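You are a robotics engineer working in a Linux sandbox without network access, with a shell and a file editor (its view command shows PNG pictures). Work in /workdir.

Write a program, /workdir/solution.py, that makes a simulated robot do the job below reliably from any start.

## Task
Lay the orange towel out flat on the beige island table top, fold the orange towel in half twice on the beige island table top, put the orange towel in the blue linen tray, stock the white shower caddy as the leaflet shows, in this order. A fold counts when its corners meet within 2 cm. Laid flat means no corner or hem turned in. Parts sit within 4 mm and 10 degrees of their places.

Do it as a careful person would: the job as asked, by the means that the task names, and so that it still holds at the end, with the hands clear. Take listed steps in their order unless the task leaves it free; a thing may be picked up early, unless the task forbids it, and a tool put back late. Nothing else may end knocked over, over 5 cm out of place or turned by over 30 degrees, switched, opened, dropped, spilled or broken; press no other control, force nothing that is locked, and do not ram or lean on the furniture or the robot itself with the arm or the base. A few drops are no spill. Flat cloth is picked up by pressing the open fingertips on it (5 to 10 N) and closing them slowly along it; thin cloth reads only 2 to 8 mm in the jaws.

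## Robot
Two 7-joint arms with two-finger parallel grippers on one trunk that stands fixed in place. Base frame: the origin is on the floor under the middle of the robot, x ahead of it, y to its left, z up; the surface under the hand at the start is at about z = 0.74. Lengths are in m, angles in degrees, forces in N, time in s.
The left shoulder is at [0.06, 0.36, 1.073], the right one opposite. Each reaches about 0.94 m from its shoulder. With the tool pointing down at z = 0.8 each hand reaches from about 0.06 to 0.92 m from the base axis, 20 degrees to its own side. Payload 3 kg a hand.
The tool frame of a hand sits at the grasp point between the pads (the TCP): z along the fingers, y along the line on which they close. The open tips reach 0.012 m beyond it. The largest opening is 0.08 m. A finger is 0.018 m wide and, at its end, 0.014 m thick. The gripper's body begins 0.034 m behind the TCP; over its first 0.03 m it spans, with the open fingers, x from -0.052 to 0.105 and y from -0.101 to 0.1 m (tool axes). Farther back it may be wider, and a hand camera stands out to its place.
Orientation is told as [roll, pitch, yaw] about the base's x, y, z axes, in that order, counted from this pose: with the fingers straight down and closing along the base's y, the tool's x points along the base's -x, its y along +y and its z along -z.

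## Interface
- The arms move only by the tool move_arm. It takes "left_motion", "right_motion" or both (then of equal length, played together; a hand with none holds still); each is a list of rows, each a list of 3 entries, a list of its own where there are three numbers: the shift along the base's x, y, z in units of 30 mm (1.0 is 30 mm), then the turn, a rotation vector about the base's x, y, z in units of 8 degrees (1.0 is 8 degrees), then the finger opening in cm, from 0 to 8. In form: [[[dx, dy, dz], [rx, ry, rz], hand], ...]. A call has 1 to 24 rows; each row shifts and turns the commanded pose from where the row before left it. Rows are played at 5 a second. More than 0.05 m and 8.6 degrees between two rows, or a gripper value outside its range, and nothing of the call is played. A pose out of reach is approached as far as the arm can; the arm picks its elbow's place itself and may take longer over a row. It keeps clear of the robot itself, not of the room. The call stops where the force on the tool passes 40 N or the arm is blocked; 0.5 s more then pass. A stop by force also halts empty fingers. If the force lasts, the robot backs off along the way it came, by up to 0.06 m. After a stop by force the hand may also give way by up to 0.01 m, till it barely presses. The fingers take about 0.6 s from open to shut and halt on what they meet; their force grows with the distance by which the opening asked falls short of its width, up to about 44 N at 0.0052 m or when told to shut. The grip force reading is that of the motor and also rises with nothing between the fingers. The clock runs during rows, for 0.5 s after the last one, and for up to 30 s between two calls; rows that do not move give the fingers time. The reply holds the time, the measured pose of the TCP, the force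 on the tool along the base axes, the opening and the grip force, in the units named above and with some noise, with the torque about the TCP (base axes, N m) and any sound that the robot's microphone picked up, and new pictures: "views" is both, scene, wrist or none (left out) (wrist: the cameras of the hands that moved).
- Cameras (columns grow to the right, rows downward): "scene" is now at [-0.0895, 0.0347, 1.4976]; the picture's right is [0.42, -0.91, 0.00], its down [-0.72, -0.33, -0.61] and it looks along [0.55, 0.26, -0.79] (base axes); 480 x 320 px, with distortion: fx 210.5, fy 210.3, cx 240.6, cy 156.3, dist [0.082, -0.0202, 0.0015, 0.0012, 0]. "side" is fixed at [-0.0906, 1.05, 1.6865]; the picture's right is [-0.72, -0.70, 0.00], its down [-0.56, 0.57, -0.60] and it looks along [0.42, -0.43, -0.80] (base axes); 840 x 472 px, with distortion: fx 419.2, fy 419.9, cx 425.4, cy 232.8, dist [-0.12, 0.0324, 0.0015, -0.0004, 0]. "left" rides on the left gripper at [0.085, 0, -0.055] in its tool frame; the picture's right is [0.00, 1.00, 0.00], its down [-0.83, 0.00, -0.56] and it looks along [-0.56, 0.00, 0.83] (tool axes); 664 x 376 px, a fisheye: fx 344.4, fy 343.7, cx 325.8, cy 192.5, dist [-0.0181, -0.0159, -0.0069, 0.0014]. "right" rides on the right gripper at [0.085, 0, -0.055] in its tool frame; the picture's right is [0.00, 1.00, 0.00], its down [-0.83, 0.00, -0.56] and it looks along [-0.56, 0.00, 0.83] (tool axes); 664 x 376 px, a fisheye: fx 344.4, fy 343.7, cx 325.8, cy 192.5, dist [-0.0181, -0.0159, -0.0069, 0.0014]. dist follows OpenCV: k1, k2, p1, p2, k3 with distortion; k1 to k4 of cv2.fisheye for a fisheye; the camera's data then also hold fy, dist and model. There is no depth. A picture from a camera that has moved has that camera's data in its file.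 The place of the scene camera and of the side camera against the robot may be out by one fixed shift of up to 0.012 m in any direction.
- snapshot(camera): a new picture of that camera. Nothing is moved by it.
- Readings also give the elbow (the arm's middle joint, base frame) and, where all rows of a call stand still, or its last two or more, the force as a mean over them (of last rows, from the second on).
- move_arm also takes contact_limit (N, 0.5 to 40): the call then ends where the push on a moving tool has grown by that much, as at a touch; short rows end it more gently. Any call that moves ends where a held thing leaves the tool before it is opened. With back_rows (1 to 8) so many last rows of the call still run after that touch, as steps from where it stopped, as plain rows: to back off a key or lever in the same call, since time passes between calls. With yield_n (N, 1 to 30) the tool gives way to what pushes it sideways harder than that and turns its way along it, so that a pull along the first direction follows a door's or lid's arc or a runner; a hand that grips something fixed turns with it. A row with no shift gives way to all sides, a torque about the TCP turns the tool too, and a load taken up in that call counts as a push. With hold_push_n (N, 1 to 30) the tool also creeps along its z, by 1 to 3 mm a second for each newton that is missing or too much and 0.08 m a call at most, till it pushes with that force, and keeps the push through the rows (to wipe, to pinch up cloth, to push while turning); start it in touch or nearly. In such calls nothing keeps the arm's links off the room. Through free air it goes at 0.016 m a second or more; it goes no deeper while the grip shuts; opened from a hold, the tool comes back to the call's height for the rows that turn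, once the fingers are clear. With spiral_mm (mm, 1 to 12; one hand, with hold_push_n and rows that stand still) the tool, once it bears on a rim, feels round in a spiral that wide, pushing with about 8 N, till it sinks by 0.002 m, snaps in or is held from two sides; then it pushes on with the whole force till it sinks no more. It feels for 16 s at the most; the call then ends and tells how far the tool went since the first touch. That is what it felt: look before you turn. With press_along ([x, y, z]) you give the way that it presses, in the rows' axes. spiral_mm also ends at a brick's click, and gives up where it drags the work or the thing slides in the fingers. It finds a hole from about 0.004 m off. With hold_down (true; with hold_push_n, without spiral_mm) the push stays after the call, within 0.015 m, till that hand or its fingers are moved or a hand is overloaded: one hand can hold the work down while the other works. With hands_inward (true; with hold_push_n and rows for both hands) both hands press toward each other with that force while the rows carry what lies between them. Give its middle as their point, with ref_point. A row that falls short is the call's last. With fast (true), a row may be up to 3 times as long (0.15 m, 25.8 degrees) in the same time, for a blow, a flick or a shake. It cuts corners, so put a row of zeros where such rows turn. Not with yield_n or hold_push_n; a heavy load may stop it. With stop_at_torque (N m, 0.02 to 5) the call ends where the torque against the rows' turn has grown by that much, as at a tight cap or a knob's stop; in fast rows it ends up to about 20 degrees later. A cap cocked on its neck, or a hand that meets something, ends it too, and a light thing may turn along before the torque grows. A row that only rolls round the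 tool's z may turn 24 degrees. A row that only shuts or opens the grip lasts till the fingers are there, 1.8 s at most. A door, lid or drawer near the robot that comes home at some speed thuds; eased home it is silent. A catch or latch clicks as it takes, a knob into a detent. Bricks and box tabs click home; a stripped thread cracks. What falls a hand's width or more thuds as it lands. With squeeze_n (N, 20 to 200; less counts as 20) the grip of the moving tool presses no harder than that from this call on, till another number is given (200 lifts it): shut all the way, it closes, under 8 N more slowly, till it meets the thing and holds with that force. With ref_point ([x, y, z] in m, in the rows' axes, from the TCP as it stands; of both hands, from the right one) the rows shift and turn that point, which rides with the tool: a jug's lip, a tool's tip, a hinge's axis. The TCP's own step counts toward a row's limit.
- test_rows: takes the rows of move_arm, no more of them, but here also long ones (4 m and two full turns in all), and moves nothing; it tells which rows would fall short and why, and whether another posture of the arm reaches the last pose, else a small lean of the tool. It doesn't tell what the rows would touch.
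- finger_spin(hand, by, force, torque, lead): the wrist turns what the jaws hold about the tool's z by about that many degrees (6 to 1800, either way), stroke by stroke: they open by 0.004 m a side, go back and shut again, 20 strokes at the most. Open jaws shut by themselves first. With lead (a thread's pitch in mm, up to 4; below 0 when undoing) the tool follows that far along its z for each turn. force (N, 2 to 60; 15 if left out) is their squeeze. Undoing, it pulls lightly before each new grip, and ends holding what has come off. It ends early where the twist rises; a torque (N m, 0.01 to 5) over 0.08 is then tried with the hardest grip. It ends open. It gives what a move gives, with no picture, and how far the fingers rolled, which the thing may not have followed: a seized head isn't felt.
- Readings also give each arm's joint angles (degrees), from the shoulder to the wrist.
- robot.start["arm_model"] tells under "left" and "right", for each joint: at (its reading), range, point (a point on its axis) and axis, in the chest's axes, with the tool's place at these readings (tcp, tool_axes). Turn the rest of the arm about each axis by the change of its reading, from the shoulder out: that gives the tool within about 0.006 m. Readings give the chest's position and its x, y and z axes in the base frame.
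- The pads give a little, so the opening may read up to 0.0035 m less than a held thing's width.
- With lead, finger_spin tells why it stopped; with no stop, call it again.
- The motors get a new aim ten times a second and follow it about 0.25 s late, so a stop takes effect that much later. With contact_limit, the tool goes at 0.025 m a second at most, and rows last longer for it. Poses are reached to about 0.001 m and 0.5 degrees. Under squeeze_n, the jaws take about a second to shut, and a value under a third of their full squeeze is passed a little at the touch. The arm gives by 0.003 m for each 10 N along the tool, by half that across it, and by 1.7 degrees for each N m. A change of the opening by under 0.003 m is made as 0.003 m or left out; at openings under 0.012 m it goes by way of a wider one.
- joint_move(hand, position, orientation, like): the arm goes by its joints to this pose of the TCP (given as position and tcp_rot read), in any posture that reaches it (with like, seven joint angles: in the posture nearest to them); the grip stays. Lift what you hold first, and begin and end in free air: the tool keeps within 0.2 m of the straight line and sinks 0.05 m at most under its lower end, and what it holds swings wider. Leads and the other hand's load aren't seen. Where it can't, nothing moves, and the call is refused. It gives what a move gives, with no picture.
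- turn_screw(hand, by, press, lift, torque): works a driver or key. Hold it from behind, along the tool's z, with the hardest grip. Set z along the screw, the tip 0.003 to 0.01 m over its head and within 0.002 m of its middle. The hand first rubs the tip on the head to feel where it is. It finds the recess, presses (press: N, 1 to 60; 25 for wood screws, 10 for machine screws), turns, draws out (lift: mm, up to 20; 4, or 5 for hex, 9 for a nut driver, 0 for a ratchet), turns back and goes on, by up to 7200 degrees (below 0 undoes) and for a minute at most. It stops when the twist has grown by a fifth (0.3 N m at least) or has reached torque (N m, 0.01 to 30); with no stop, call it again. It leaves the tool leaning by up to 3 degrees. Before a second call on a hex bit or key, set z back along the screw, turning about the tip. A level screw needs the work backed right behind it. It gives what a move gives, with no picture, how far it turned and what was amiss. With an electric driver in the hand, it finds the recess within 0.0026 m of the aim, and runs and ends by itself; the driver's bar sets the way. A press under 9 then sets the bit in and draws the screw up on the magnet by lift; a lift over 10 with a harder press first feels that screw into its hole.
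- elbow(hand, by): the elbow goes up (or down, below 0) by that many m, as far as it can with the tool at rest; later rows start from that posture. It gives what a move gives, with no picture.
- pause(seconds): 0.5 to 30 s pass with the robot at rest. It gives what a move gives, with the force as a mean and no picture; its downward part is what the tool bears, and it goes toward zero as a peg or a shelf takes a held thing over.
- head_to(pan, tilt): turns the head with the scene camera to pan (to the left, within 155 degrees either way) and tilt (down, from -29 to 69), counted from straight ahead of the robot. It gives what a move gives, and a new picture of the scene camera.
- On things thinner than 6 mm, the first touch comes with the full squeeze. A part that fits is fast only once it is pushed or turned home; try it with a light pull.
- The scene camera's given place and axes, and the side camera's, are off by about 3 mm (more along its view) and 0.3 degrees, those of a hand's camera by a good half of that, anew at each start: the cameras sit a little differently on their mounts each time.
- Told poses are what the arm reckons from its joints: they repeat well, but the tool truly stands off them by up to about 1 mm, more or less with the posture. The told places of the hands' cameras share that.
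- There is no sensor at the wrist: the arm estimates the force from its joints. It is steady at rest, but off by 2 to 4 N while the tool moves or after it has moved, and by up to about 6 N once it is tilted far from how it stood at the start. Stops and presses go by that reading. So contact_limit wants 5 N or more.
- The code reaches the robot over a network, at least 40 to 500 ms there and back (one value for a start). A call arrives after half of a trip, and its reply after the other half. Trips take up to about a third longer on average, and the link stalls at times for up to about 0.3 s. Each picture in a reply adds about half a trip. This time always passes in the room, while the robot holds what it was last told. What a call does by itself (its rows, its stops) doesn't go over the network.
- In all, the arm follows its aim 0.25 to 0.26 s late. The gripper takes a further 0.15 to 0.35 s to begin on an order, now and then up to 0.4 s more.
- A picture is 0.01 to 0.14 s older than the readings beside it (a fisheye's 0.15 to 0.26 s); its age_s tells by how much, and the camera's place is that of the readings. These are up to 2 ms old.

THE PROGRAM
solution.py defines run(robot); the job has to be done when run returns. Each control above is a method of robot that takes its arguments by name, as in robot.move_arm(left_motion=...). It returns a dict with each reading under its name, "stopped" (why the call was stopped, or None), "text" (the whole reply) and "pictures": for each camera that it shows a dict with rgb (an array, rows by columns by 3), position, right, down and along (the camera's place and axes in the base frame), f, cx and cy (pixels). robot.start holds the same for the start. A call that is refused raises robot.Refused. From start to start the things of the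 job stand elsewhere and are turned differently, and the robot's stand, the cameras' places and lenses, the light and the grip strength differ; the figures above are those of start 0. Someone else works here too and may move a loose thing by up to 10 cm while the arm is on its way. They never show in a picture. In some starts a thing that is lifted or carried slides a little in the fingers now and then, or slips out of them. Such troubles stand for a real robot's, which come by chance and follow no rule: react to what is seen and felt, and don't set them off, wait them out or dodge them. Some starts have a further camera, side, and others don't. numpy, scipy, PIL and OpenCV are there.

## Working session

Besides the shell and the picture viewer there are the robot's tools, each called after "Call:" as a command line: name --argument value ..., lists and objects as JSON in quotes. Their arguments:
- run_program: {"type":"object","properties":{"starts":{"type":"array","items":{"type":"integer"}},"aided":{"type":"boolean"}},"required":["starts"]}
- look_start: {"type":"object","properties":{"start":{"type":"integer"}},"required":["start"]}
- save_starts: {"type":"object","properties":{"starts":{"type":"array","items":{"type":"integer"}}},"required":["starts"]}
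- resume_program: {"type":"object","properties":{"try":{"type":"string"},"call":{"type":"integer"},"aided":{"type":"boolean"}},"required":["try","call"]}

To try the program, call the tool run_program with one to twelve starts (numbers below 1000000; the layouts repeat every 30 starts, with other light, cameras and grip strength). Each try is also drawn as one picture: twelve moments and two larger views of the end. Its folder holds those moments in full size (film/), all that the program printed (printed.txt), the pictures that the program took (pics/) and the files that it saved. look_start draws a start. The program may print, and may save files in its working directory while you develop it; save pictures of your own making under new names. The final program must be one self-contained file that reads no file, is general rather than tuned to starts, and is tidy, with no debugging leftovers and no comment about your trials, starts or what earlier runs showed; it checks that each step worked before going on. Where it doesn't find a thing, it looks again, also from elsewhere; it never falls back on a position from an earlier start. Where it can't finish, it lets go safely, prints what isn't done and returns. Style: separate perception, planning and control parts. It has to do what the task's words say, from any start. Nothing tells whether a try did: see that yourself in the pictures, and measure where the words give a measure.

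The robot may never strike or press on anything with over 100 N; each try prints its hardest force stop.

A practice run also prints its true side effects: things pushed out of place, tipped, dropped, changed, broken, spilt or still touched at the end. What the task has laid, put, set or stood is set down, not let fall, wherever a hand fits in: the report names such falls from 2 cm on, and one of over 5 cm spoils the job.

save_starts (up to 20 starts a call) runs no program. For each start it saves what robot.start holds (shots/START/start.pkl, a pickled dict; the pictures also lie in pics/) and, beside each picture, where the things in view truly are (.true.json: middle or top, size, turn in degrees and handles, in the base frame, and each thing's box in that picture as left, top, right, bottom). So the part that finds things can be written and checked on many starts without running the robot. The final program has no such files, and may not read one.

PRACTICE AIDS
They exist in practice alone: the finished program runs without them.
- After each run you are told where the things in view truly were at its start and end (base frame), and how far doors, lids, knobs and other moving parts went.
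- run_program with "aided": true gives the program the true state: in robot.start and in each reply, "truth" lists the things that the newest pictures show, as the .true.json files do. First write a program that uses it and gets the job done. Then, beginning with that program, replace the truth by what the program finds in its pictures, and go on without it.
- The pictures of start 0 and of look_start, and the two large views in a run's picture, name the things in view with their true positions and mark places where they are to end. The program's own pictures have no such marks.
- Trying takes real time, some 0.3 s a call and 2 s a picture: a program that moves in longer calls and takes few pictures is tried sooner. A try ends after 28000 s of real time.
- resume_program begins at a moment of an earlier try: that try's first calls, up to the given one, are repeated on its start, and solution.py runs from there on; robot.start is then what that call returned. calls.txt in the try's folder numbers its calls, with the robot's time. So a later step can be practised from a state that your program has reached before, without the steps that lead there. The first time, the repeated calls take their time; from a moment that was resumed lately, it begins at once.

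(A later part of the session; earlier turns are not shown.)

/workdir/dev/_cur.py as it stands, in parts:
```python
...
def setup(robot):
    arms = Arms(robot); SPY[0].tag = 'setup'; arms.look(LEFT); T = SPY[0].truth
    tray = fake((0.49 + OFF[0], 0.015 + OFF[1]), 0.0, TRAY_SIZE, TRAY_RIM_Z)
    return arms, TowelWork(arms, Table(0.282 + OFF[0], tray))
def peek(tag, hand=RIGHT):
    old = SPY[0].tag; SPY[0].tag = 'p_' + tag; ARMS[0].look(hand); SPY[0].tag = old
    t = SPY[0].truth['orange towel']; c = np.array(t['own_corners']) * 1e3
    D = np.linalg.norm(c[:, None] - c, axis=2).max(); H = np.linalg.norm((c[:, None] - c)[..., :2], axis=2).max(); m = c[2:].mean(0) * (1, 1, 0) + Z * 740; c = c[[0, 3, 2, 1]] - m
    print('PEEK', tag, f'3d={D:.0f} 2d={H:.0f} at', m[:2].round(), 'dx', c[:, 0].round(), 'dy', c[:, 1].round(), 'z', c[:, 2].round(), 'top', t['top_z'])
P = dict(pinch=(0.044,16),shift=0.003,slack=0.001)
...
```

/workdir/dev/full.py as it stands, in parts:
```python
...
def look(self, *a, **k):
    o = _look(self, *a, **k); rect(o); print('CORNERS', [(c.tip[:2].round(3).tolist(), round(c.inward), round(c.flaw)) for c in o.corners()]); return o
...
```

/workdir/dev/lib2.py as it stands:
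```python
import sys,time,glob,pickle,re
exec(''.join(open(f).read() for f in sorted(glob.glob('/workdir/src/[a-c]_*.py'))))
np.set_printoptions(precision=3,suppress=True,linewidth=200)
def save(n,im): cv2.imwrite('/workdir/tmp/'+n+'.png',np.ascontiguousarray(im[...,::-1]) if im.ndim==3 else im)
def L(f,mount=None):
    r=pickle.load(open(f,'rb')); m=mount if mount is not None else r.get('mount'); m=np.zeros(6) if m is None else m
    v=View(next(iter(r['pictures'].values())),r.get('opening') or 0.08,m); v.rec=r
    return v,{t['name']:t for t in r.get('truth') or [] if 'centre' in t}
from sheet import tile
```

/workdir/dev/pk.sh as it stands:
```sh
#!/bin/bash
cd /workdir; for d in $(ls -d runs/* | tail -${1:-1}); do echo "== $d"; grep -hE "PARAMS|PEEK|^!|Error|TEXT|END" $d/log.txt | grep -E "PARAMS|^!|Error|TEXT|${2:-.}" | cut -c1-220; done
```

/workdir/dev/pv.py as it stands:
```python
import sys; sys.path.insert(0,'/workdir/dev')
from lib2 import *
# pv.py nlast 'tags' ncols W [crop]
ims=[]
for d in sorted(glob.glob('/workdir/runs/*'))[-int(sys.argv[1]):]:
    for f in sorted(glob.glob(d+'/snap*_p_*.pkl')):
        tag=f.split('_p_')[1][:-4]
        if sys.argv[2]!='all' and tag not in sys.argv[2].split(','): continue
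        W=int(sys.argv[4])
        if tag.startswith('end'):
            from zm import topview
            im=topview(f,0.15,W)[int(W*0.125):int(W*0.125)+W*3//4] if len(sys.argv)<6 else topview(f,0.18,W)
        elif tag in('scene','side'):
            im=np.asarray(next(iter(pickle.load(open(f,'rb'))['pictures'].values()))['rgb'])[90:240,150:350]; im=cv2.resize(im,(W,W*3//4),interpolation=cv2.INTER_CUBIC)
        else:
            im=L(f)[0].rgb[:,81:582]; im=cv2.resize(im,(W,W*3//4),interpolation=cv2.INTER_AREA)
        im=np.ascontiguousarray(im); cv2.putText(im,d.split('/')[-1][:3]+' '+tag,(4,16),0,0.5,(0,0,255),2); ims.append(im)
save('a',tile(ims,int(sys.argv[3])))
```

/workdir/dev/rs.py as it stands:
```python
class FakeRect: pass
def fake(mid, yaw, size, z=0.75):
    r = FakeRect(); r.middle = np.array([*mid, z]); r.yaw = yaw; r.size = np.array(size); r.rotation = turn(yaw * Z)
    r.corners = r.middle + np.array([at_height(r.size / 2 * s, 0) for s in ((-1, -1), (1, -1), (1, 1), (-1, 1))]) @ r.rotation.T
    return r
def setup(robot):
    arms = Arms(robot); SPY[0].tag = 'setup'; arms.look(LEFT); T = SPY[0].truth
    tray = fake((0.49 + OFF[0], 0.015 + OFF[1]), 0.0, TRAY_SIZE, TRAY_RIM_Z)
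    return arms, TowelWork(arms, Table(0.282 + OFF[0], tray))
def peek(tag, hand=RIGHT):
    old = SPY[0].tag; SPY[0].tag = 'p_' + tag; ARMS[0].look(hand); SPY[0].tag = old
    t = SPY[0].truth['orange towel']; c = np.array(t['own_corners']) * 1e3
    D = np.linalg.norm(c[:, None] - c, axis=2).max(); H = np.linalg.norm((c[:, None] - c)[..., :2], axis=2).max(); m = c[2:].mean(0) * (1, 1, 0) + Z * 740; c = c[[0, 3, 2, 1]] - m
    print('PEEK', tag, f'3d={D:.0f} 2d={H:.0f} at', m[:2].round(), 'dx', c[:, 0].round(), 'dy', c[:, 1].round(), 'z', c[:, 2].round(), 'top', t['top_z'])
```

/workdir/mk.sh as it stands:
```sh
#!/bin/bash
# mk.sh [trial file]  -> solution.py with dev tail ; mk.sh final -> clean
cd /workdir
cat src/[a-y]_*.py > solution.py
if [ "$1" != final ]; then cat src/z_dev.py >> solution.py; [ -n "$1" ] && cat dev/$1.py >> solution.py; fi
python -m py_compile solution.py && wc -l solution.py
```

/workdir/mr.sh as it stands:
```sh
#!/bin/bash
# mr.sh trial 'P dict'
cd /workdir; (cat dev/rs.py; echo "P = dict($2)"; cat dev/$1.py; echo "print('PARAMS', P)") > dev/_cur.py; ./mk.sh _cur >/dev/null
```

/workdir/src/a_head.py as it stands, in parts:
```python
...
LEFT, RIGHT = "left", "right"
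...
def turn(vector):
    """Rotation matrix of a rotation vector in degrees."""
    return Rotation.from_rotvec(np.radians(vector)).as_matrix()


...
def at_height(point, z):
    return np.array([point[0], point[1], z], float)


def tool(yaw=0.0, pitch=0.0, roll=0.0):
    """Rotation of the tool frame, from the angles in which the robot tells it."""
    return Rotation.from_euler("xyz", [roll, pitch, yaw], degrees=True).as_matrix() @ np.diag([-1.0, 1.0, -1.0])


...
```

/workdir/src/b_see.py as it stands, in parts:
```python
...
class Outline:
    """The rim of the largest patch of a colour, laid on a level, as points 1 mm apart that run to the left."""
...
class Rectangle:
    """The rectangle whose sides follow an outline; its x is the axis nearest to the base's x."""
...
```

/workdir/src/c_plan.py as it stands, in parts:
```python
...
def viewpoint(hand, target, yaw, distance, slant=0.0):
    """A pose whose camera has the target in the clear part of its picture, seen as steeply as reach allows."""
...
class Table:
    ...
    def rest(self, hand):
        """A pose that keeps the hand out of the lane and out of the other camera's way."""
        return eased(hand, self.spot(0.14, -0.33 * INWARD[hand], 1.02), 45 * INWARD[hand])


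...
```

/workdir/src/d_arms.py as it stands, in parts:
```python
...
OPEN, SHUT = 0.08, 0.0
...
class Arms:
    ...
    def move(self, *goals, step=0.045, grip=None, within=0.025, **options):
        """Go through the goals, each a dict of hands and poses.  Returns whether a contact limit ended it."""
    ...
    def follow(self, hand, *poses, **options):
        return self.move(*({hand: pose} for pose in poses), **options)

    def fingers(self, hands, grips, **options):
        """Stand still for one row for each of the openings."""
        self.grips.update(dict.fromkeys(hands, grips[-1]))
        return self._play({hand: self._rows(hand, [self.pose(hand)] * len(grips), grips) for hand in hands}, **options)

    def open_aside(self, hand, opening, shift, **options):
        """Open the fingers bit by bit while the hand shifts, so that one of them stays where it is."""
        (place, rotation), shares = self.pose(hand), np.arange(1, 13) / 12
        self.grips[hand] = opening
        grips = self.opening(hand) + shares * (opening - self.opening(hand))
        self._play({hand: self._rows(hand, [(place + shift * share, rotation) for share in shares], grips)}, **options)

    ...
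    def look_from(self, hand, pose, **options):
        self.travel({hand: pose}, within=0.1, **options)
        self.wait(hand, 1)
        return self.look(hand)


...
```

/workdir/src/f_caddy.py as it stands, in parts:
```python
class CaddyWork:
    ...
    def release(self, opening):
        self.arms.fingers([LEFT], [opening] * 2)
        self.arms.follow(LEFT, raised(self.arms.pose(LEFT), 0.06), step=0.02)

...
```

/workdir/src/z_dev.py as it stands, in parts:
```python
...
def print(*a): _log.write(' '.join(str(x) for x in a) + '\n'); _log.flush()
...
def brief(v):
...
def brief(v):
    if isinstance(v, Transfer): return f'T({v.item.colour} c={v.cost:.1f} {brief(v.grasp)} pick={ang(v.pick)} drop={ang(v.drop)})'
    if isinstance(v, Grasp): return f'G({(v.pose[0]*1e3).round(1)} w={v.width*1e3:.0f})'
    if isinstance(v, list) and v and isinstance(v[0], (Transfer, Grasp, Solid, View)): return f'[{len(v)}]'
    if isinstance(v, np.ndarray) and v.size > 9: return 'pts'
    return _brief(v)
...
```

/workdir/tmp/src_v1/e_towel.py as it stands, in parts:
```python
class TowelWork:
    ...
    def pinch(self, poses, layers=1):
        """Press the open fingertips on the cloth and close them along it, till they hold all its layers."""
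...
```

Call:
resume_program --try "044_start180" --call 113 --aided true

```text
start 180: the program ran to its end; ended at 231 s after 18 calls; force stops 0; side effects: none; picture: runs/049_start180/film.png
truly, at the start (base frame, m): orange towel middle [0.525, 0.354, 0.763], its own corners [[0.516, 0.32, 0.742], [0.643, 0.255, 0.752], [0.636, 0.3, 0.773], [0.398, 0.368, 0.743]], 24% lying open; beige island table top top [0.674, 0.485, 0.74], turned -90.0 degrees; blue linen tray top [0.49, 0.015, 0.744], turned -90.0 degrees; green shampoo bottle middle [0.498, 0.566, 0.797], turned -45.0 degrees; blue shower gel bottle middle [0.416, 0.884, 0.757], turned -179.0 degrees; orange lotion bottle middle [0.384, 0.648, 0.797], turned -7.0 degrees; purple deodorant bottle middle [0.331, 0.735, 0.787], turned 111.0 degrees; pink soap bar middle [0.354, 0.837, 0.769], turned -70.0 degrees; yellow nail brush middle [0.326, 0.61, 0.773], turned -104.0 degrees; blue linen tray middle [0.49, 0.015, 0.757], turned -90.0 degrees
truly, at the end (base frame, m): orange towel middle [0.454, 0.283, 0.752], its own corners [[0.39, 0.172, 0.743], [0.392, 0.168, 0.762], [0.374, 0.175, 0.753], [0.38, 0.172, 0.748]], 26% lying open; beige island table top top [0.674, 0.485, 0.74], turned -90.0 degrees; blue linen tray top [0.49, 0.015, 0.744], turned -90.0 degrees; green shampoo bottle middle [0.498, 0.566, 0.797], turned -45.0 degrees; blue shower gel bottle middle [0.416, 0.884, 0.757], turned -179.0 degrees; orange lotion bottle middle [0.384, 0.648, 0.797], turned -7.0 degrees; purple deodorant bottle middle [0.331, 0.735, 0.787], turned 111.0 degrees; pink soap bar middle [0.354, 0.837, 0.769], turned -70.0 degrees; yellow nail brush middle [0.326, 0.61,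 0.773], turned -104.0 degrees; blue linen tray middle [0.49, 0.015, 0.757], turned -90.0 degrees
```

```bash
cd /workdir && ./mr.sh r1 "pinch=(0.044,16),shift=0.003,slack=0.001"
```

```text
(no output)
```

Call:
resume_program --try "044_start180" --call 113 --aided true

```text
start 180: the program ran to its end; ended at 239 s after 22 calls; force stops 0; side effects: none; picture: runs/050_start180/film.png
truly, at the start (base frame, m): orange towel middle [0.525, 0.354, 0.763], its own corners [[0.516, 0.32, 0.742], [0.643, 0.255, 0.752], [0.636, 0.3, 0.773], [0.398, 0.368, 0.743]], 24% lying open; beige island table top top [0.674, 0.485, 0.74], turned -90.0 degrees; blue linen tray top [0.49, 0.015, 0.744], turned -90.0 degrees; green shampoo bottle middle [0.498, 0.566, 0.797], turned -45.0 degrees; blue shower gel bottle middle [0.416, 0.884, 0.757], turned -179.0 degrees; orange lotion bottle middle [0.384, 0.648, 0.797], turned -7.0 degrees; purple deodorant bottle middle [0.331, 0.735, 0.787], turned 111.0 degrees; pink soap bar middle [0.354, 0.837, 0.769], turned -70.0 degrees; yellow nail brush middle [0.326, 0.61, 0.773], turned -104.0 degrees; blue linen tray middle [0.49, 0.015, 0.757], turned -90.0 degrees
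truly, at the end (base frame, m): orange towel middle [0.458, 0.282, 0.751], its own corners [[0.399, 0.169, 0.743], [0.395, 0.165, 0.76], [0.384, 0.171, 0.751], [0.389, 0.167, 0.748]], 28% lying open; beige island table top top [0.674, 0.485, 0.74], turned -90.0 degrees; blue linen tray top [0.49, 0.015, 0.744], turned -90.0 degrees; green shampoo bottle middle [0.498, 0.566, 0.797], turned -45.0 degrees; blue shower gel bottle middle [0.416, 0.884, 0.757], turned -179.0 degrees; orange lotion bottle middle [0.384, 0.648, 0.797], turned -7.0 degrees; purple deodorant bottle middle [0.331, 0.735, 0.787], turned 111.0 degrees; pink soap bar middle [0.354, 0.837, 0.769], turned -70.0 degrees; yellow nail brush middle [0.326, 0.61, 0.773], turned -104.0 degrees; blue linen tray middle [0.49, 0.015, 0.757], turned -90.0 degrees
```

```bash
cd /workdir && dev/pk.sh 2; grep -h hold_push runs/0{49,50}_*/log.txt | sed 's/j=\[[^]]*\]//g';  python dev/pv.py 2 all 3 400
```

```text
== runs/049_start180
PARAMS {'pinch': (0.056, 14), 'shift': 0.003, 'slack': 0.001}
    TEXT the left forearm leant on something, up to 6 N
PEEK pinch 3d=252 2d=252 at [472. 212.] dx [ 125.  124. -124. -111.] dy [-20. -18.  18.  14.] z [ 8.  3.  3. 14.] top 0.772
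PEEK hang 3d=59 2d=58 at [488. 174.] dx [ 14.   2.  -2. -44.] dy [-2.  2. -2.  8.] z [39. 29. 29. 53.] top 0.927
PEEK end 3d=21 2d=19 at [377. 174.] dx [13.  3. -3. 15.] dy [-2. -2.  2. -6.] z [ 3.  8. 13. 22.] top 0.771
END 230.3 real=97
== runs/050_start180
PARAMS {'pinch': (0.044, 16), 'shift': 0.003, 'slack': 0.001}
PEEK pinch 3d=259 2d=259 at [470. 214.] dx [ 128.  128. -128. -125.] dy [-21. -19.  19.  16.] z [ 8.  3.  3. 10.] top 0.768
PEEK hang 3d=31 2d=31 at [489. 172.] dx [ 13.   3.  -3. -18.] dy [-2.  0.  0. -2.] z [41. 29. 31. 39.] top 0.926
PEEK end 3d=18 2d=15 at [386. 169.] dx [12.  2. -2.  8.] dy [ 0. -2.  2. -4.] z [ 3.  8. 11. 20.] top 0.767
END 238.3 real=157
  6 t=213 m {'hold_push_n': 14} l: [0.4997, 0.4149, 0.7596] [0.2, -2.7, -98.1] F[-0.4, 0.5, 14.8] o=0.0126  r: [0.4744, 0.2398, 0.7594] [-0.3, -3.0, 81.8] F[0.1, 0.0, 14.5] o=0.0095  
  6 t=213 m {'hold_push_n': 16} l: [0.4994, 0.4154, 0.7579] [0.3, -2.6, -98.2] F[-1.4, 3.0, 15.4] o=0.005  r: [0.4736, 0.2404, 0.7591] [-0.2, -3.3, 82.2] F[1.2, 1.1, 15.6] o=0.0095  
  7 t=214 m {'hold_push_n': 16} l: [0.4998, 0.4148, 0.7577] [0.2, -2.8, -98.1] F[-0.3, 0.3, 16.1] o=0.0426  r: [0.4735, 0.2404, 0.7588] [-0.3, -3.0, 82.3] F[-0.3, -0.3, 16.1] o=0.0434  
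  10 t=221 m {'hold_push_n': 19} l: [0.5, 0.4152, 0.7576] [0.4, -3.1, -98.0] F[-1.5, 0.4, 20.0] o=0.0098  r: [0.4745, 0.2412, 0.7585] [-0.3, -3.6, 82.0] F[0.8, 1.7, 18.7] o=0.0104  
```

View /workdir/tmp/a.png

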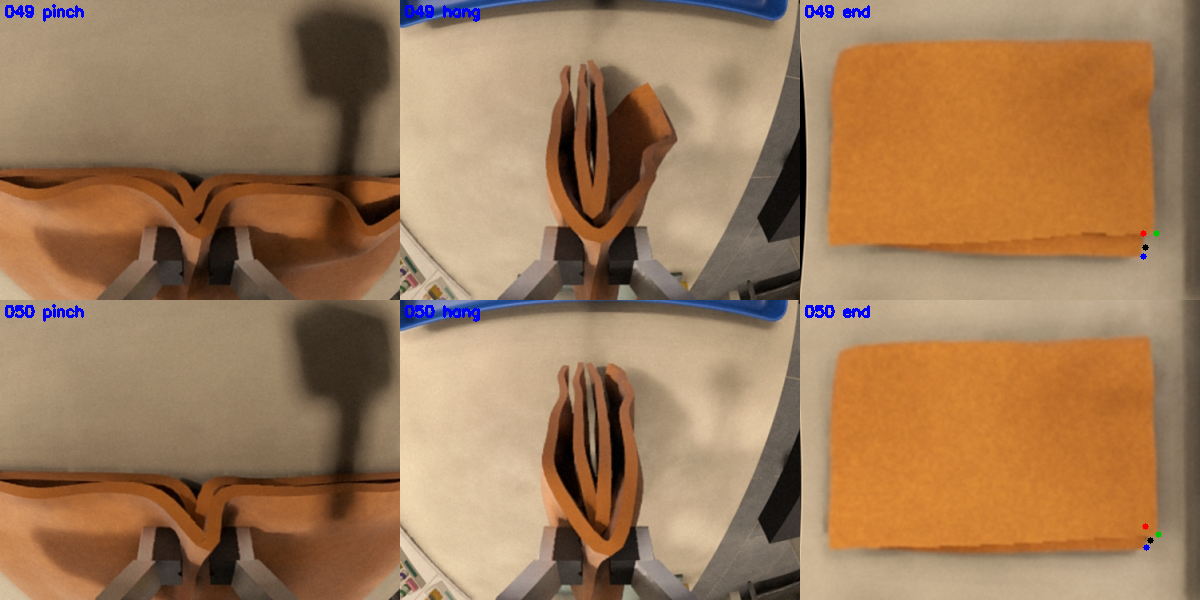

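```bash
cd /workdir && tail -3 runs/050_start180/calls.txt | cut -c1-150; cat > dev/r2.py <<'E'
OFF = (0, 0)
def trial(robot):
    arms, w = setup(robot); tray = w.table.tray; H = LEFT
    stack = Rectangle(Outline(arms.look(LEFT), 'orange', 0.752)); print(brief(stack))
    out = stack.rotation[:, 1]; tilt = P.get('tilt', 0)
    grip = stack.middle + out * (stack.size[1] / 2 - P['d']) + stack.rotation[:, 0] * P.get('side', 0)
    w.PINCHES[4] = P['pinch']
    yaw = stack.yaw + (-90 if P.get('along') else 0)
    rot = turn(-tilt * stack.rotation[:, 0]) @ tool(yaw, -8 * (not P.get('along')) * 0)
    w.pinch({H: (grip, rot)}, layers=4); peek('pinch', H)
    def over(ahead, z, pitch=0):
        return at_height(tray.middle + tray.rotation[:, 0] * ahead, z), turn(pitch * tray.rotation[:, 1]) @ tool(yaw - stack.yaw + tray.yaw - 90)
    arms.follow(H, (at_height(grip - out * 0.02, 0.86), tool(yaw)), (at_height(grip - out * 0.08, 0.99), tool(yaw)), step=0.035); peek('hang', H)
    p = P.get('pitch', 0); end = P.get('end', 0.125)
    arms.follow(H, over(-0.12, 0.99), over(-0.215, 0.99), over(-0.215, 0.86), step=0.035)
    arms.follow(H, over(-0.19, 0.835, p), over(-0.13, 0.825, p), over(-0.03, 0.81, p), over(end, 0.79, p), step=0.025); peek('drawn', H)
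    arms.follow(H, over(end, 0.775), step=0.01)
    arms.fingers([H], [SHUT] * 3, hold_push_n=P.get('rel', 10))
    arms.open_aside(H, 0.05, 0.015 * tray.rotation[:, 0] * (not P.get('along')), hold_push_n=P.get('rel', 10)); peek('open', H)
    w.release([H], [0.05])
    arms.look_from(H, viewpoint(H, tray.middle, -90, 0.36), grip=OPEN); peek('end', H)
E
./mr.sh r2 "pinch=(0.07,20),d=0.048"
```

```text
133 238.3 s move_arm
134 238.3 s snapshot
135 238.5 s snapshot
```

Call:
resume_program --try "050_start180" --call 135 --aided true

```text
start 180: the program ran to its end; ended at 255 s after 10 calls; force stops 0; side effects: sc towel is still touched; picture: runs/051_start180/film.png
truly, at the start (base frame, m): orange towel middle [0.525, 0.354, 0.763], its own corners [[0.516, 0.32, 0.742], [0.643, 0.255, 0.752], [0.636, 0.3, 0.773], [0.398, 0.368, 0.743]], 24% lying open; beige island table top top [0.674, 0.485, 0.74], turned -90.0 degrees; blue linen tray top [0.49, 0.015, 0.744], turned -90.0 degrees; green shampoo bottle middle [0.498, 0.566, 0.797], turned -45.0 degrees; blue shower gel bottle middle [0.416, 0.884, 0.757], turned -179.0 degrees; orange lotion bottle middle [0.384, 0.648, 0.797], turned -7.0 degrees; purple deodorant bottle middle [0.331, 0.735, 0.787], turned 111.0 degrees; pink soap bar middle [0.354, 0.837, 0.769], turned -70.0 degrees; yellow nail brush middle [0.326, 0.61, 0.773], turned -104.0 degrees; blue linen tray middle [0.49, 0.015, 0.757], turned -90.0 degrees
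truly, at the end (base frame, m): orange towel middle [0.388, 0.084, 0.911], its own corners [[0.388, 0.115, 0.78], [0.352, 0.137, 0.811], [0.355, 0.158, 0.807], [0.365, 0.144, 0.794]], 7% lying open; beige island table top top [0.674, 0.485, 0.74], turned -90.0 degrees; blue linen tray top [0.49, 0.015, 0.744], turned -90.0 degrees; green shampoo bottle middle [0.498, 0.566, 0.797], turned -45.0 degrees; blue shower gel bottle middle [0.416, 0.884, 0.757], turned -179.0 degrees; orange lotion bottle middle [0.384, 0.648, 0.797], turned -7.0 degrees; purple deodorant bottle middle [0.331, 0.735, 0.787], turned 111.0 degrees; pink soap bar middle [0.354, 0.837, 0.769], turned -70.0 degrees; yellow nail brush middle [0.326, 0.61, 0.773], turned -104.0 degrees; blue linen tray middle [0.49, 0.015, 0.757], turned -90.0 degrees
```

```bash
cd /workdir; dev/pk.sh 1; grep -h hold_push $(ls -d runs/* | tail -1)/log.txt | sed 's/j=\[[^]]*\]//g';  python dev/pv.py 1 all 5 300
```

```text
== runs/051_start180
PARAMS {'pinch': (0.07, 20), 'd': 0.048}
PEEK pinch 3d=19 2d=15 at [390. 190.] dx [12.  2. -2. 10.] dy [ 1. -2.  2. -4.] z [ 3.  8. 11. 21.] top 0.783
PEEK hang 3d=55 2d=49 at [387. 264.] dx [38.  7. -7.  9.] dy [18.  2. -2. -9.] z [37. 50. 62. 66.] top 1.001
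    TEXT left hand out of reach, approached as far as the arm can: row 9 (row 9: the arm would meet the other arm; short by 0.007 m and 2.0 degrees)
END 254.6 real=173
  6 t=250 m {'hold_push_n': 20} l: [0.4632, 0.3602, 0.7626] [-0.4, -0.8, 0.2] F[-1.6, -1.6, 20.5] o=0.0199  
```

View /workdir/tmp/a.png

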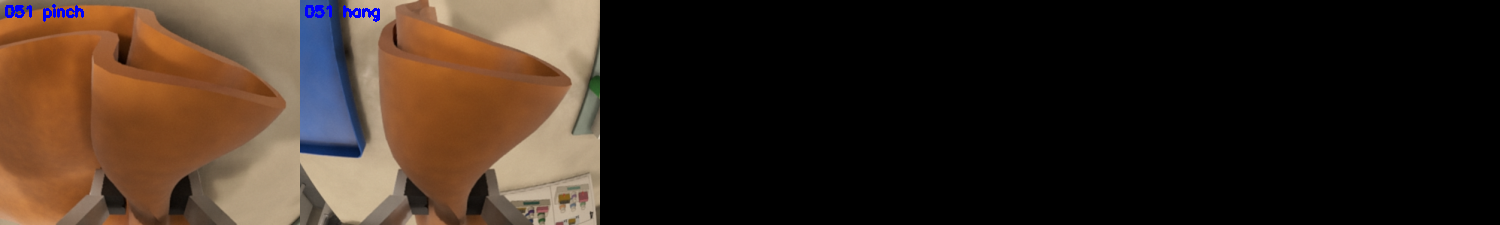

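```bash
cd /workdir && python - <<'E'
s=open('dev/r2.py').read()
s=s.replace("    out = stack.rot","    arms.move({RIGHT: (np.array([0.42, -0.3, 1.02]), tool(45))})\n    out = stack.rot")
open('dev/r2.py','w').write(s)
E
./mr.sh r2 "pinch=(0.07,20),d=0.048"
```

```text
(no output)
```

Call:
resume_program --try "050_start180" --call 135 --aided true

```text
start 180: the program ran to its end; ended at 274 s after 23 calls; force stops 0; side effects: none; picture: runs/052_start180/film.png
truly, at the start (base frame, m): orange towel middle [0.525, 0.354, 0.763], its own corners [[0.516, 0.32, 0.742], [0.643, 0.255, 0.752], [0.636, 0.3, 0.773], [0.398, 0.368, 0.743]], 24% lying open; beige island table top top [0.674, 0.485, 0.74], turned -90.0 degrees; blue linen tray top [0.49, 0.015, 0.744], turned -90.0 degrees; green shampoo bottle middle [0.498, 0.566, 0.797], turned -45.0 degrees; blue shower gel bottle middle [0.416, 0.884, 0.757], turned -179.0 degrees; orange lotion bottle middle [0.384, 0.648, 0.797], turned -7.0 degrees; purple deodorant bottle middle [0.331, 0.735, 0.787], turned 111.0 degrees; pink soap bar middle [0.354, 0.837, 0.769], turned -70.0 degrees; yellow nail brush middle [0.326, 0.61, 0.773], turned -104.0 degrees; blue linen tray middle [0.49, 0.015, 0.757], turned -90.0 degrees
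truly, at the end (base frame, m): orange towel middle [0.555, 0.011, 0.756], its own corners [[0.437, 0.051, 0.748], [0.437, 0.072, 0.762], [0.444, 0.088, 0.75], [0.442, 0.079, 0.747]], 26% lying open; beige island table top top [0.674, 0.485, 0.74], turned -90.0 degrees; blue linen tray top [0.507, 0.015, 0.744], turned -90.0 degrees; green shampoo bottle middle [0.498, 0.566, 0.797], turned -45.0 degrees; blue shower gel bottle middle [0.416, 0.884, 0.757], turned -179.0 degrees; orange lotion bottle middle [0.384, 0.648, 0.797], turned -7.0 degrees; purple deodorant bottle middle [0.331, 0.735, 0.787], turned 111.0 degrees; pink soap bar middle [0.354, 0.837, 0.769], turned -70.0 degrees; yellow nail brush middle [0.326, 0.61, 0.773], turned -104.0 degrees; blue linen tray middle [0.507, 0.015, 0.757], turned -90.0 degrees
```

```bash
cd /workdir && ./mr.sh r2 "pinch=(0.052,22),d=0.03,along=1"
```

```text
(no output)
```

Call:
resume_program --try "050_start180" --call 135 --aided true

```text
start 180: the program ran to its end; ended at 299 s after 31 calls; force stops 0; side effects: none; picture: runs/053_start180/film.png
truly, at the start (base frame, m): orange towel middle [0.525, 0.354, 0.763], its own corners [[0.516, 0.32, 0.742], [0.643, 0.255, 0.752], [0.636, 0.3, 0.773], [0.398, 0.368, 0.743]], 24% lying open; beige island table top top [0.674, 0.485, 0.74], turned -90.0 degrees; blue linen tray top [0.49, 0.015, 0.744], turned -90.0 degrees; green shampoo bottle middle [0.498, 0.566, 0.797], turned -45.0 degrees; blue shower gel bottle middle [0.416, 0.884, 0.757], turned -179.0 degrees; orange lotion bottle middle [0.384, 0.648, 0.797], turned -7.0 degrees; purple deodorant bottle middle [0.331, 0.735, 0.787], turned 111.0 degrees; pink soap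 bar middle [0.354, 0.837, 0.769], turned -70.0 degrees; yellow nail brush middle [0.326, 0.61, 0.773], turned -104.0 degrees; blue linen tray middle [0.49, 0.015, 0.757], turned -90.0 degrees
truly, at the end (base frame, m): orange towel middle [0.529, 0.011, 0.758], its own corners [[0.402, 0.06, 0.748], [0.43, 0.093, 0.76], [0.434, 0.099, 0.749], [0.426, 0.09, 0.75]], 27% lying open; beige island table top top [0.674, 0.485, 0.74], turned -90.0 degrees; blue linen tray top [0.49, 0.015, 0.744], turned -90.0 degrees; green shampoo bottle middle [0.498, 0.566, 0.797], turned -45.0 degrees; blue shower gel bottle middle [0.416, 0.884, 0.757], turned -179.0 degrees; orange lotion bottle middle [0.384, 0.648, 0.797], turned -7.0 degrees; purple deodorant bottle middle [0.331, 0.735, 0.787], turned 111.0 degrees; pink soap bar middle [0.354, 0.837, 0.769], turned -70.0 degrees; yellow nail brush middle [0.326, 0.61, 0.773], turned -104.0 degrees; blue linen tray middle [0.49, 0.015, 0.757], turned -90.0 degrees
```

```bash
cd /workdir; dev/pk.sh 2; grep -h hold_push $(ls -d runs/* | tail -1)/log.txt | sed 's/j=\[[^]]*\]//g';  python dev/pv.py 2 all 5 300
```

```text
== runs/052_start180
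PARAMS {'pinch': (0.07, 20), 'd': 0.048}
PEEK pinch 3d=19 2d=16 at [390. 190.] dx [13.  3. -3.  9.] dy [ 0. -2.  2. -4.] z [ 3.  8. 11. 21.] top 0.783
PEEK hang 3d=57 2d=51 at [384. 270.] dx [42.  6. -6. 11.] dy [ 16.   2.  -2. -20.] z [37. 51. 63. 66.] top 1.002
PEEK drawn 3d=38 2d=38 at [451.  84.] dx [-7. -1.  1. -6.] dy [-32.  -4.   4. -12.] z [ 8.  7. 10. 22.] top 0.81
PEEK open 3d=38 2d=38 at [444.  84.] dx [-7. -1.  1. -6.] dy [-33.  -4.   4. -12.] z [ 8.  7. 10. 22.] top 0.78
PEEK end 3d=38 2d=38 at [443.  84.] dx [-6. -1.  1. -6.] dy [-32.  -4.   4. -12.] z [ 8.  7. 10. 22.] top 0.78
END 273.7 real=167
== runs/053_start180
PARAMS {'pinch': (0.052, 22), 'd': 0.03, 'along': 1}
PEEK pinch 3d=19 2d=16 at [384. 188.] dx [12.  2. -2.  8.] dy [-2. -2.  2. -4.] z [ 3.  8. 12. 21.] top 0.781
PEEK hang 3d=53 2d=40 at [384. 272.] dx [32.  4. -4.  4.] dy [ 11.   2.  -2. -18.] z [63. 84. 94. 98.] top 0.992
PEEK drawn 3d=50 2d=50 at [429.  95.] dx [-28.  -4.   4.   0.] dy [-34.  -5.   5.  -2.] z [ 8. 10.  9. 20.] top 0.801
PEEK open 3d=50 2d=50 at [430.  94.] dx [-28.  -4.   4.   0.] dy [-34.  -4.   4.  -2.] z [ 8. 10.  9. 20.] top 0.78
PEEK end 3d=50 2d=50 at [430.  94.] dx [-28.  -4.   4.   0.] dy [-34.  -4.   4.  -2.] z [ 8. 10.  9. 20.] top 0.784
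END 298.6 real=295
  7 t=250 m {'hold_push_n': 22} l: [0.4625, 0.3803, 0.7642] [0.2, 0.0, -90.2] F[-1.6, 2.4, 20.6] o=0.0123  
  8 t=251 m {'hold_push_n': 22} l: [0.4632, 0.3801, 0.7628] [0.5, 0.0, -90.1] F[0.8, 3.3, 21.6] o=0.0498  
  11 t=258 m {'hold_push_n': 25} l: [0.4641, 0.3801, 0.7638] [0.4, -0.1, -89.7] F[0.3, 2.4, 25.7] o=0.0134  
  12 t=259 m {'hold_push_n': 22} l: [0.4635, 0.3799, 0.7634] [0.5, 0.0, -89.7] F[2.3, 1.0, 20.2] o=0.0574  
  15 t=266 m {'hold_push_n': 28} l: [0.4635, 0.3797, 0.7631] [0.9, 0.0, -89.8] F[-2.4, 0.5, 28.6] o=0.0171  
  23 t=279 m {'hold_push_n': 10} l: [0.6159, 0.0138, 0.7767] [0.2, 0.2, 179.8] F[-1.8, 1.1, 8.8] o=0.0146  
  24 t=292 m {'hold_push_n': 10} l: [0.6162, 0.0143, 0.7698] [0.1, 0.5, 179.9] F[-0.8, 1.4, 8.9] o=0.0493  
```

View /workdir/tmp/a.png

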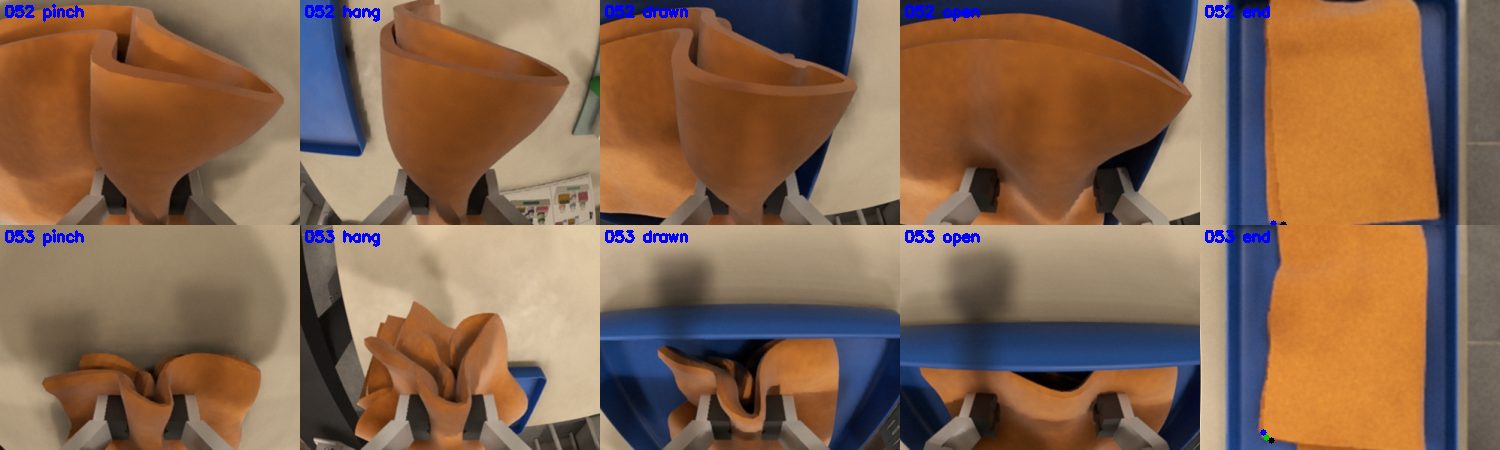

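```bash
cd /workdir && cat > dev/r3.py <<'E'
OFF = (0, 0)
def trial(robot):
    arms, w = setup(robot); tray = w.table.tray; H = LEFT
    stack = Rectangle(Outline(arms.look(LEFT), 'orange', 0.752)); print(brief(stack))
    arms.move({RIGHT: (np.array([0.42, -0.35, 1.02]), tool(45))})
    out = stack.rotation[:, 0]
    grip = stack.middle + out * (stack.size[0] / 2 - P['d']) + stack.rotation[:, 1] * P.get('side', 0)
    w.PINCHES[4] = P['pinch']; yaw = stack.yaw - 90
    w.pinch({H: (grip, turn(P.get('tilt', 0) * stack.rotation[:, 1]) @ tool(yaw))}, layers=4); peek('pinch', H)
    def over(aside, z, pitch=0):
        return at_height(tray.middle - tray.rotation[:, 1] * aside, z), turn(pitch * tray.rotation[:, 0]) @ tool(tray.yaw - 180)
    arms.follow(H, (at_height(grip - out * 0.02, 0.84), tool(yaw)), (at_height(grip - out * 0.06, 0.93), tool(yaw)), step=0.03); peek('hang', H)
    SPY[0].tag='p_scene'; robot.snapshot(camera='scene')
    p = P.get('pitch', 0); end = P.get('end', 0.045)
    arms.follow(H, over(-0.2, 0.93), over(-0.16, 0.89), over(-0.11, 0.85, p), over(-0.05, 0.83, p), over(end, 0.80, p), step=0.025); peek('drawn', H)
    arms.follow(H, over(end, 0.778), step=0.01)
    arms.fingers([H], [0.05]*2); peek('open', H)
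    w.release([H], [0.05])
    arms.look_from(H, viewpoint(H, tray.middle, -90, 0.36), grip=OPEN); peek('end', H)
E
sed -i 's/im=topview(f,0.15,W)\[int(W\*0.125):int(W\*0.125)+W\*3\/\/4\] if len(sys.argv)<6 else topview(f,0.18,W)/im=np.ascontiguousarray(np.rot90(topview(f,0.17,W),len(sys.argv)>5)[int(W*0.125):int(W*0.125)+W*3\/\/4])/' dev/pv.py
./mr.sh r3 "pinch=(0.07,20),d=0.047"
```

```text
(no output)
```

Call:
resume_program --try "050_start180" --call 135 --aided true

```text
start 180: the program ran to its end; ended at 268 s after 23 calls; force stops 0; side effects: none; picture: runs/054_start180/film.png
truly, at the start (base frame, m): orange towel middle [0.525, 0.354, 0.763], its own corners [[0.516, 0.32, 0.742], [0.643, 0.255, 0.752], [0.636, 0.3, 0.773], [0.398, 0.368, 0.743]], 24% lying open; beige island table top top [0.674, 0.485, 0.74], turned -90.0 degrees; blue linen tray top [0.49, 0.015, 0.744], turned -90.0 degrees; green shampoo bottle middle [0.498, 0.566, 0.797], turned -45.0 degrees; blue shower gel bottle middle [0.416, 0.884, 0.757], turned -179.0 degrees; orange lotion bottle middle [0.384, 0.648, 0.797], turned -7.0 degrees; purple deodorant bottle middle [0.331, 0.735, 0.787], turned 111.0 degrees; pink soap bar middle [0.354, 0.837, 0.769], turned -70.0 degrees; yellow nail brush middle [0.326, 0.61, 0.773], turned -104.0 degrees; blue linen tray middle [0.49, 0.015, 0.757], turned -90.0 degrees
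truly, at the end (base frame, m): orange towel middle [0.481, 0.0, 0.757], its own corners [[0.371, 0.05, 0.747], [0.359, 0.034, 0.767], [0.356, 0.049, 0.758], [0.361, 0.061, 0.754]], 26% lying open; beige island table top top [0.674, 0.485, 0.74], turned -90.0 degrees; blue linen tray top [0.49, 0.015, 0.744], turned -90.0 degrees; green shampoo bottle middle [0.498, 0.566, 0.797], turned -45.0 degrees; blue shower gel bottle middle [0.416, 0.884, 0.757], turned -179.0 degrees; orange lotion bottle middle [0.384, 0.648, 0.797], turned -7.0 degrees; purple deodorant bottle middle [0.331, 0.735, 0.787], turned 111.0 degrees; pink soap bar middle [0.354, 0.837, 0.769], turned -70.0 degrees; yellow nail brush middle [0.326, 0.61, 0.773], turned -104.0 degrees; blue linen tray middle [0.49, 0.015, 0.757], turned -90.0 degrees
```

```bash
cd /workdir; dev/pk.sh 1; grep -h hold_push $(ls -d runs/* | tail -1)/log.txt | sed 's/j=\[[^]]*\]//g';  python dev/pv.py 1 all 3 360 r
```

```text
== runs/054_start180
PARAMS {'pinch': (0.07, 20), 'd': 0.047}
PEEK pinch 3d=19 2d=16 at [406. 170.] dx [12.  2. -2. 12.] dy [ 1. -2.  2. -4.] z [ 3.  9. 12. 21.] top 0.784
PEEK hang 3d=40 2d=19 at [405. 178.] dx [ 4. -4.  4.  6.] dy [10.  6. -6. -8.] z [ 75.  73.  87. 109.] top 0.941
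PEEK drawn 3d=32 2d=31 at [363.  44.] dx [14.  4. -4. -1.] dy [ -4.   8.  -8. -24.] z [ 7. 14. 17. 22.] top 0.816
PEEK open 3d=30 2d=27 at [358.  55.] dx [12.  2. -2.  0.] dy [ -5.   6.  -6. -21.] z [ 7. 14. 18. 26.] top 0.785
PEEK end 3d=30 2d=27 at [358.  55.] dx [12.  2. -2.  0.] dy [ -5.   6.  -6. -21.] z [ 7. 14. 18. 27.] top 0.781
END 267.3 real=123
  7 t=250 m {'hold_push_n': 20} l: [0.4937, 0.2876, 0.7626] [-0.3, -0.2, -89.5] F[-2.8, 1.6, 18.3] o=0.0171  
```

View /workdir/tmp/a.png

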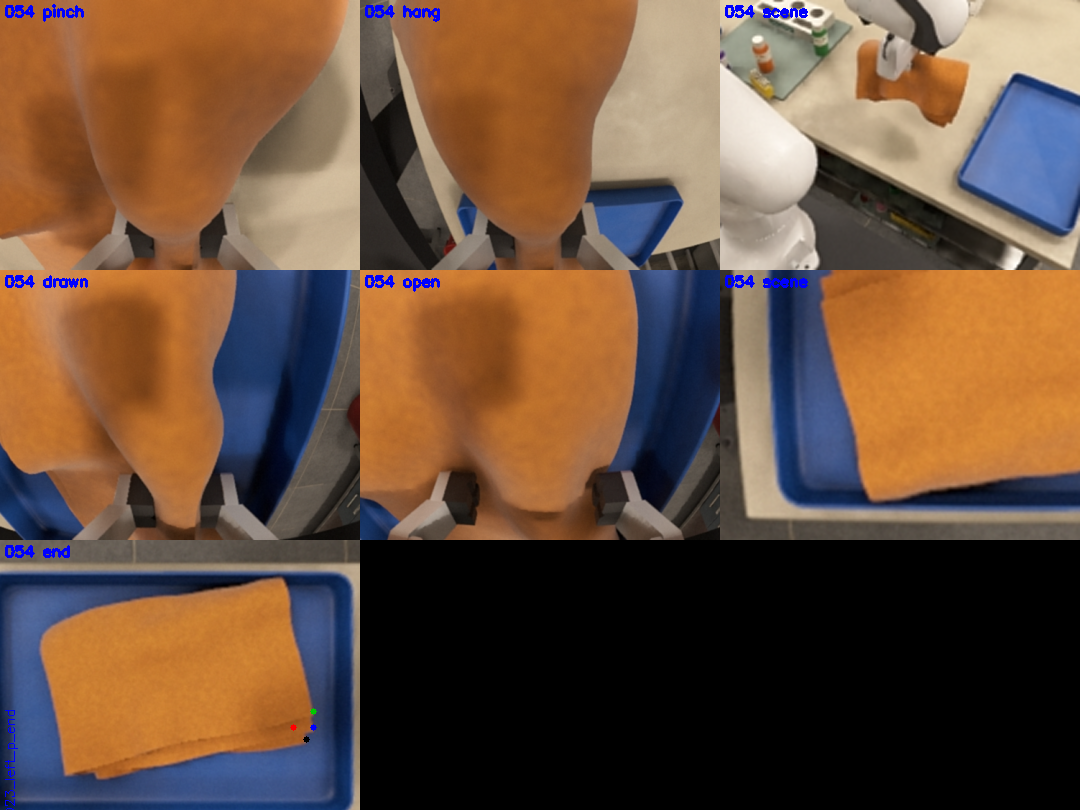

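```bash
cd /workdir && cat > dev/r4.py <<'E'
OFF = (0, 0)
def trial(robot):
    arms, w = setup(robot); tray = w.table.tray; H = RIGHT
    stack = Rectangle(Outline(arms.look(LEFT), 'orange', 0.752)); print(brief(stack))
    arms.move({LEFT: w.table.rest(LEFT)})
    out = stack.rotation[:, 0]; lever = stack.size[0] / 2 - P['d']
    grip = stack.middle + out * lever + stack.rotation[:, 1] * P.get('side', 0)
    w.PINCHES[4] = P['pinch']; yaw = stack.yaw + 90
    w.pinch({H: (grip, turn(P.get('tilt', 0) * stack.rotation[:, 1]) @ tool(yaw))}, layers=4); peek('pinch', H)
    def over(aside, z, pitch=0):
        return at_height(tray.middle - tray.rotation[:, 1] * aside, z), turn(-pitch * tray.rotation[:, 0]) @ tool(tray.yaw)
    z = P.get('z', 0.78); p = P.get('pitch', 0); end = P.get('end', 0.05)
    arms.follow(H, (at_height(grip, z), tool(yaw)), (at_height(grip + Y * 0.0, z), tool(yaw - 45)), over(-0.2, z), step=0.02); peek('turned', H)
    arms.follow(H, over(-0.17, 0.815, p), over(-0.11, 0.82, p), over(-0.05, 0.81, p), step=0.02); peek('wall', H)
    SPY[0].tag='p_scene'; robot.snapshot(camera='scene')
    arms.follow(H, over(0, 0.795), over(end, 0.78), step=0.02); peek('drawn', H)
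    arms.fingers([H], [0.05]*2)
    w.release([H], [0.05])
    arms.look_from(H, viewpoint(H, tray.middle, 90, 0.36), grip=OPEN); peek('end', H)
E
sed -i "s/glob.glob(d+'\/snap\*_p_\*.pkl')):/glob.glob(d+'\/snap*_p_*.pkl')):\n        if 'right_p_scene' in f or 'left_p_scene' in f: continue/" dev/pv.py
./mr.sh r4 "pinch=(0.07,20),d=0.047"
```

```text
(no output)
```

Call:
resume_program --try "050_start180" --call 135 --aided true

```text
start 180: the program ran to its end; ended at 267 s after 22 calls; force stops 0; side effects: none; picture: runs/055_start180/film.png
truly, at the start (base frame, m): orange towel middle [0.525, 0.354, 0.763], its own corners [[0.516, 0.32, 0.742], [0.643, 0.255, 0.752], [0.636, 0.3, 0.773], [0.398, 0.368, 0.743]], 24% lying open; beige island table top top [0.674, 0.485, 0.74], turned -90.0 degrees; blue linen tray top [0.49, 0.015, 0.744], turned -90.0 degrees; green shampoo bottle middle [0.498, 0.566, 0.797], turned -45.0 degrees; blue shower gel bottle middle [0.416, 0.884, 0.757], turned -179.0 degrees; orange lotion bottle middle [0.384, 0.648, 0.797], turned -7.0 degrees; purple deodorant bottle middle [0.331, 0.735, 0.787], turned 111.0 degrees; pink soap bar middle [0.354, 0.837, 0.769], turned -70.0 degrees; yellow nail brush middle [0.326, 0.61, 0.773], turned -104.0 degrees; blue linen tray middle [0.49, 0.015, 0.757], turned -90.0 degrees
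truly, at the end (base frame, m): orange towel middle [0.486, -0.005, 0.76], its own corners [[0.369, 0.042, 0.747], [0.367, 0.04, 0.765], [0.369, 0.06, 0.753], [0.365, 0.055, 0.75]], 23% lying open; beige island table top top [0.674, 0.485, 0.74], turned -90.0 degrees; blue linen tray top [0.49, 0.015, 0.744], turned -90.0 degrees; green shampoo bottle middle [0.498, 0.566, 0.797], turned -45.0 degrees; blue shower gel bottle middle [0.416, 0.884, 0.757], turned -179.0 degrees; orange lotion bottle middle [0.384, 0.648, 0.797], turned -7.0 degrees; purple deodorant bottle middle [0.331, 0.735, 0.787], turned 111.0 degrees; pink soap bar middle [0.354, 0.837, 0.769], turned -70.0 degrees; yellow nail brush middle [0.326, 0.61, 0.773], turned -104.0 degrees; shower stock board middle [0.475, 0.685, 0.745], turned -90.0 degrees; white shower caddy middle [0.561, 0.7, 0.767], turned -90.0 degrees; blue linen tray middle [0.49, 0.015, 0.757], turned -90.0 degrees
```

```bash
cd /workdir; dev/pk.sh 1; grep -h hold_push $(ls -d runs/* | tail -1)/log.txt | sed 's/j=\[[^]]*\]//g';  python dev/pv.py 1 pinch,wall,scene,end 4 330 r
```

```text
== runs/055_start180
PARAMS {'pinch': (0.07, 20), 'd': 0.047}
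PEEK pinch 3d=18 2d=16 at [403. 177.] dx [13.  3. -3. 10.] dy [ 0. -2.  2. -3.] z [ 3.  8. 12. 21.] top 0.793
PEEK turned 3d=19 2d=17 at [358. 280.] dx [ 4. -2.  2.  2.] dy [-14.  -4.   4. -10.] z [ 3.  9. 12. 20.] top 0.794
PEEK wall 3d=21 2d=20 at [367. 148.] dx [ 2. -1.  1. -1.] dy [-14.  -2.   2. -18.] z [38. 43. 48. 55.] top 0.829
PEEK drawn 3d=23 2d=20 at [370.  56.] dx [ 2. -2.  2. -1.] dy [-16.  -2.   2. -18.] z [ 7. 10. 13. 24.] top 0.801
PEEK end 3d=23 2d=20 at [367.  58.] dx [ 2. -2.  2.  0.] dy [-16.  -2.   2. -18.] z [ 7. 10. 13. 25.] top 0.792
END 267.0 real=109
  7 t=251 m {'hold_push_n': 20} r: [0.4934, 0.2922, 0.7628] [0.1, -0.9, 90.2] F[-2.0, -2.2, 18.5] o=0.0171  
```

View /workdir/tmp/a.png

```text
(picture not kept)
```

```bash
cd /workdir && python - <<'E'
s=open('dev/r4.py').read()
s=s.replace("    SPY[0].tag='p_scene'; robot.snapshot(camera='scene')\n","")
s=s.replace("    arms.fingers([H], [0.05]*2)\n    w.release([H], [0.05])","    arms.fingers([H], [SHUT] * 2, hold_push_n=P['rel']); arms.open_aside(H, P['wide'], P.get('aside', 0) * tray.rotation[:, 1], hold_push_n=P['rel'])\n    w.release([H], [P['wide']])")
s=s.replace("over(0, 0.795)","over(0, 0.80, p / 2)")
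open('dev/r4.py','w').write(s)
E
./mr.sh r4 "pinch=(0.07,20),d=0.047,pitch=25,rel=8,wide=0.07,end=0.035"
```

```text
(no output)
```

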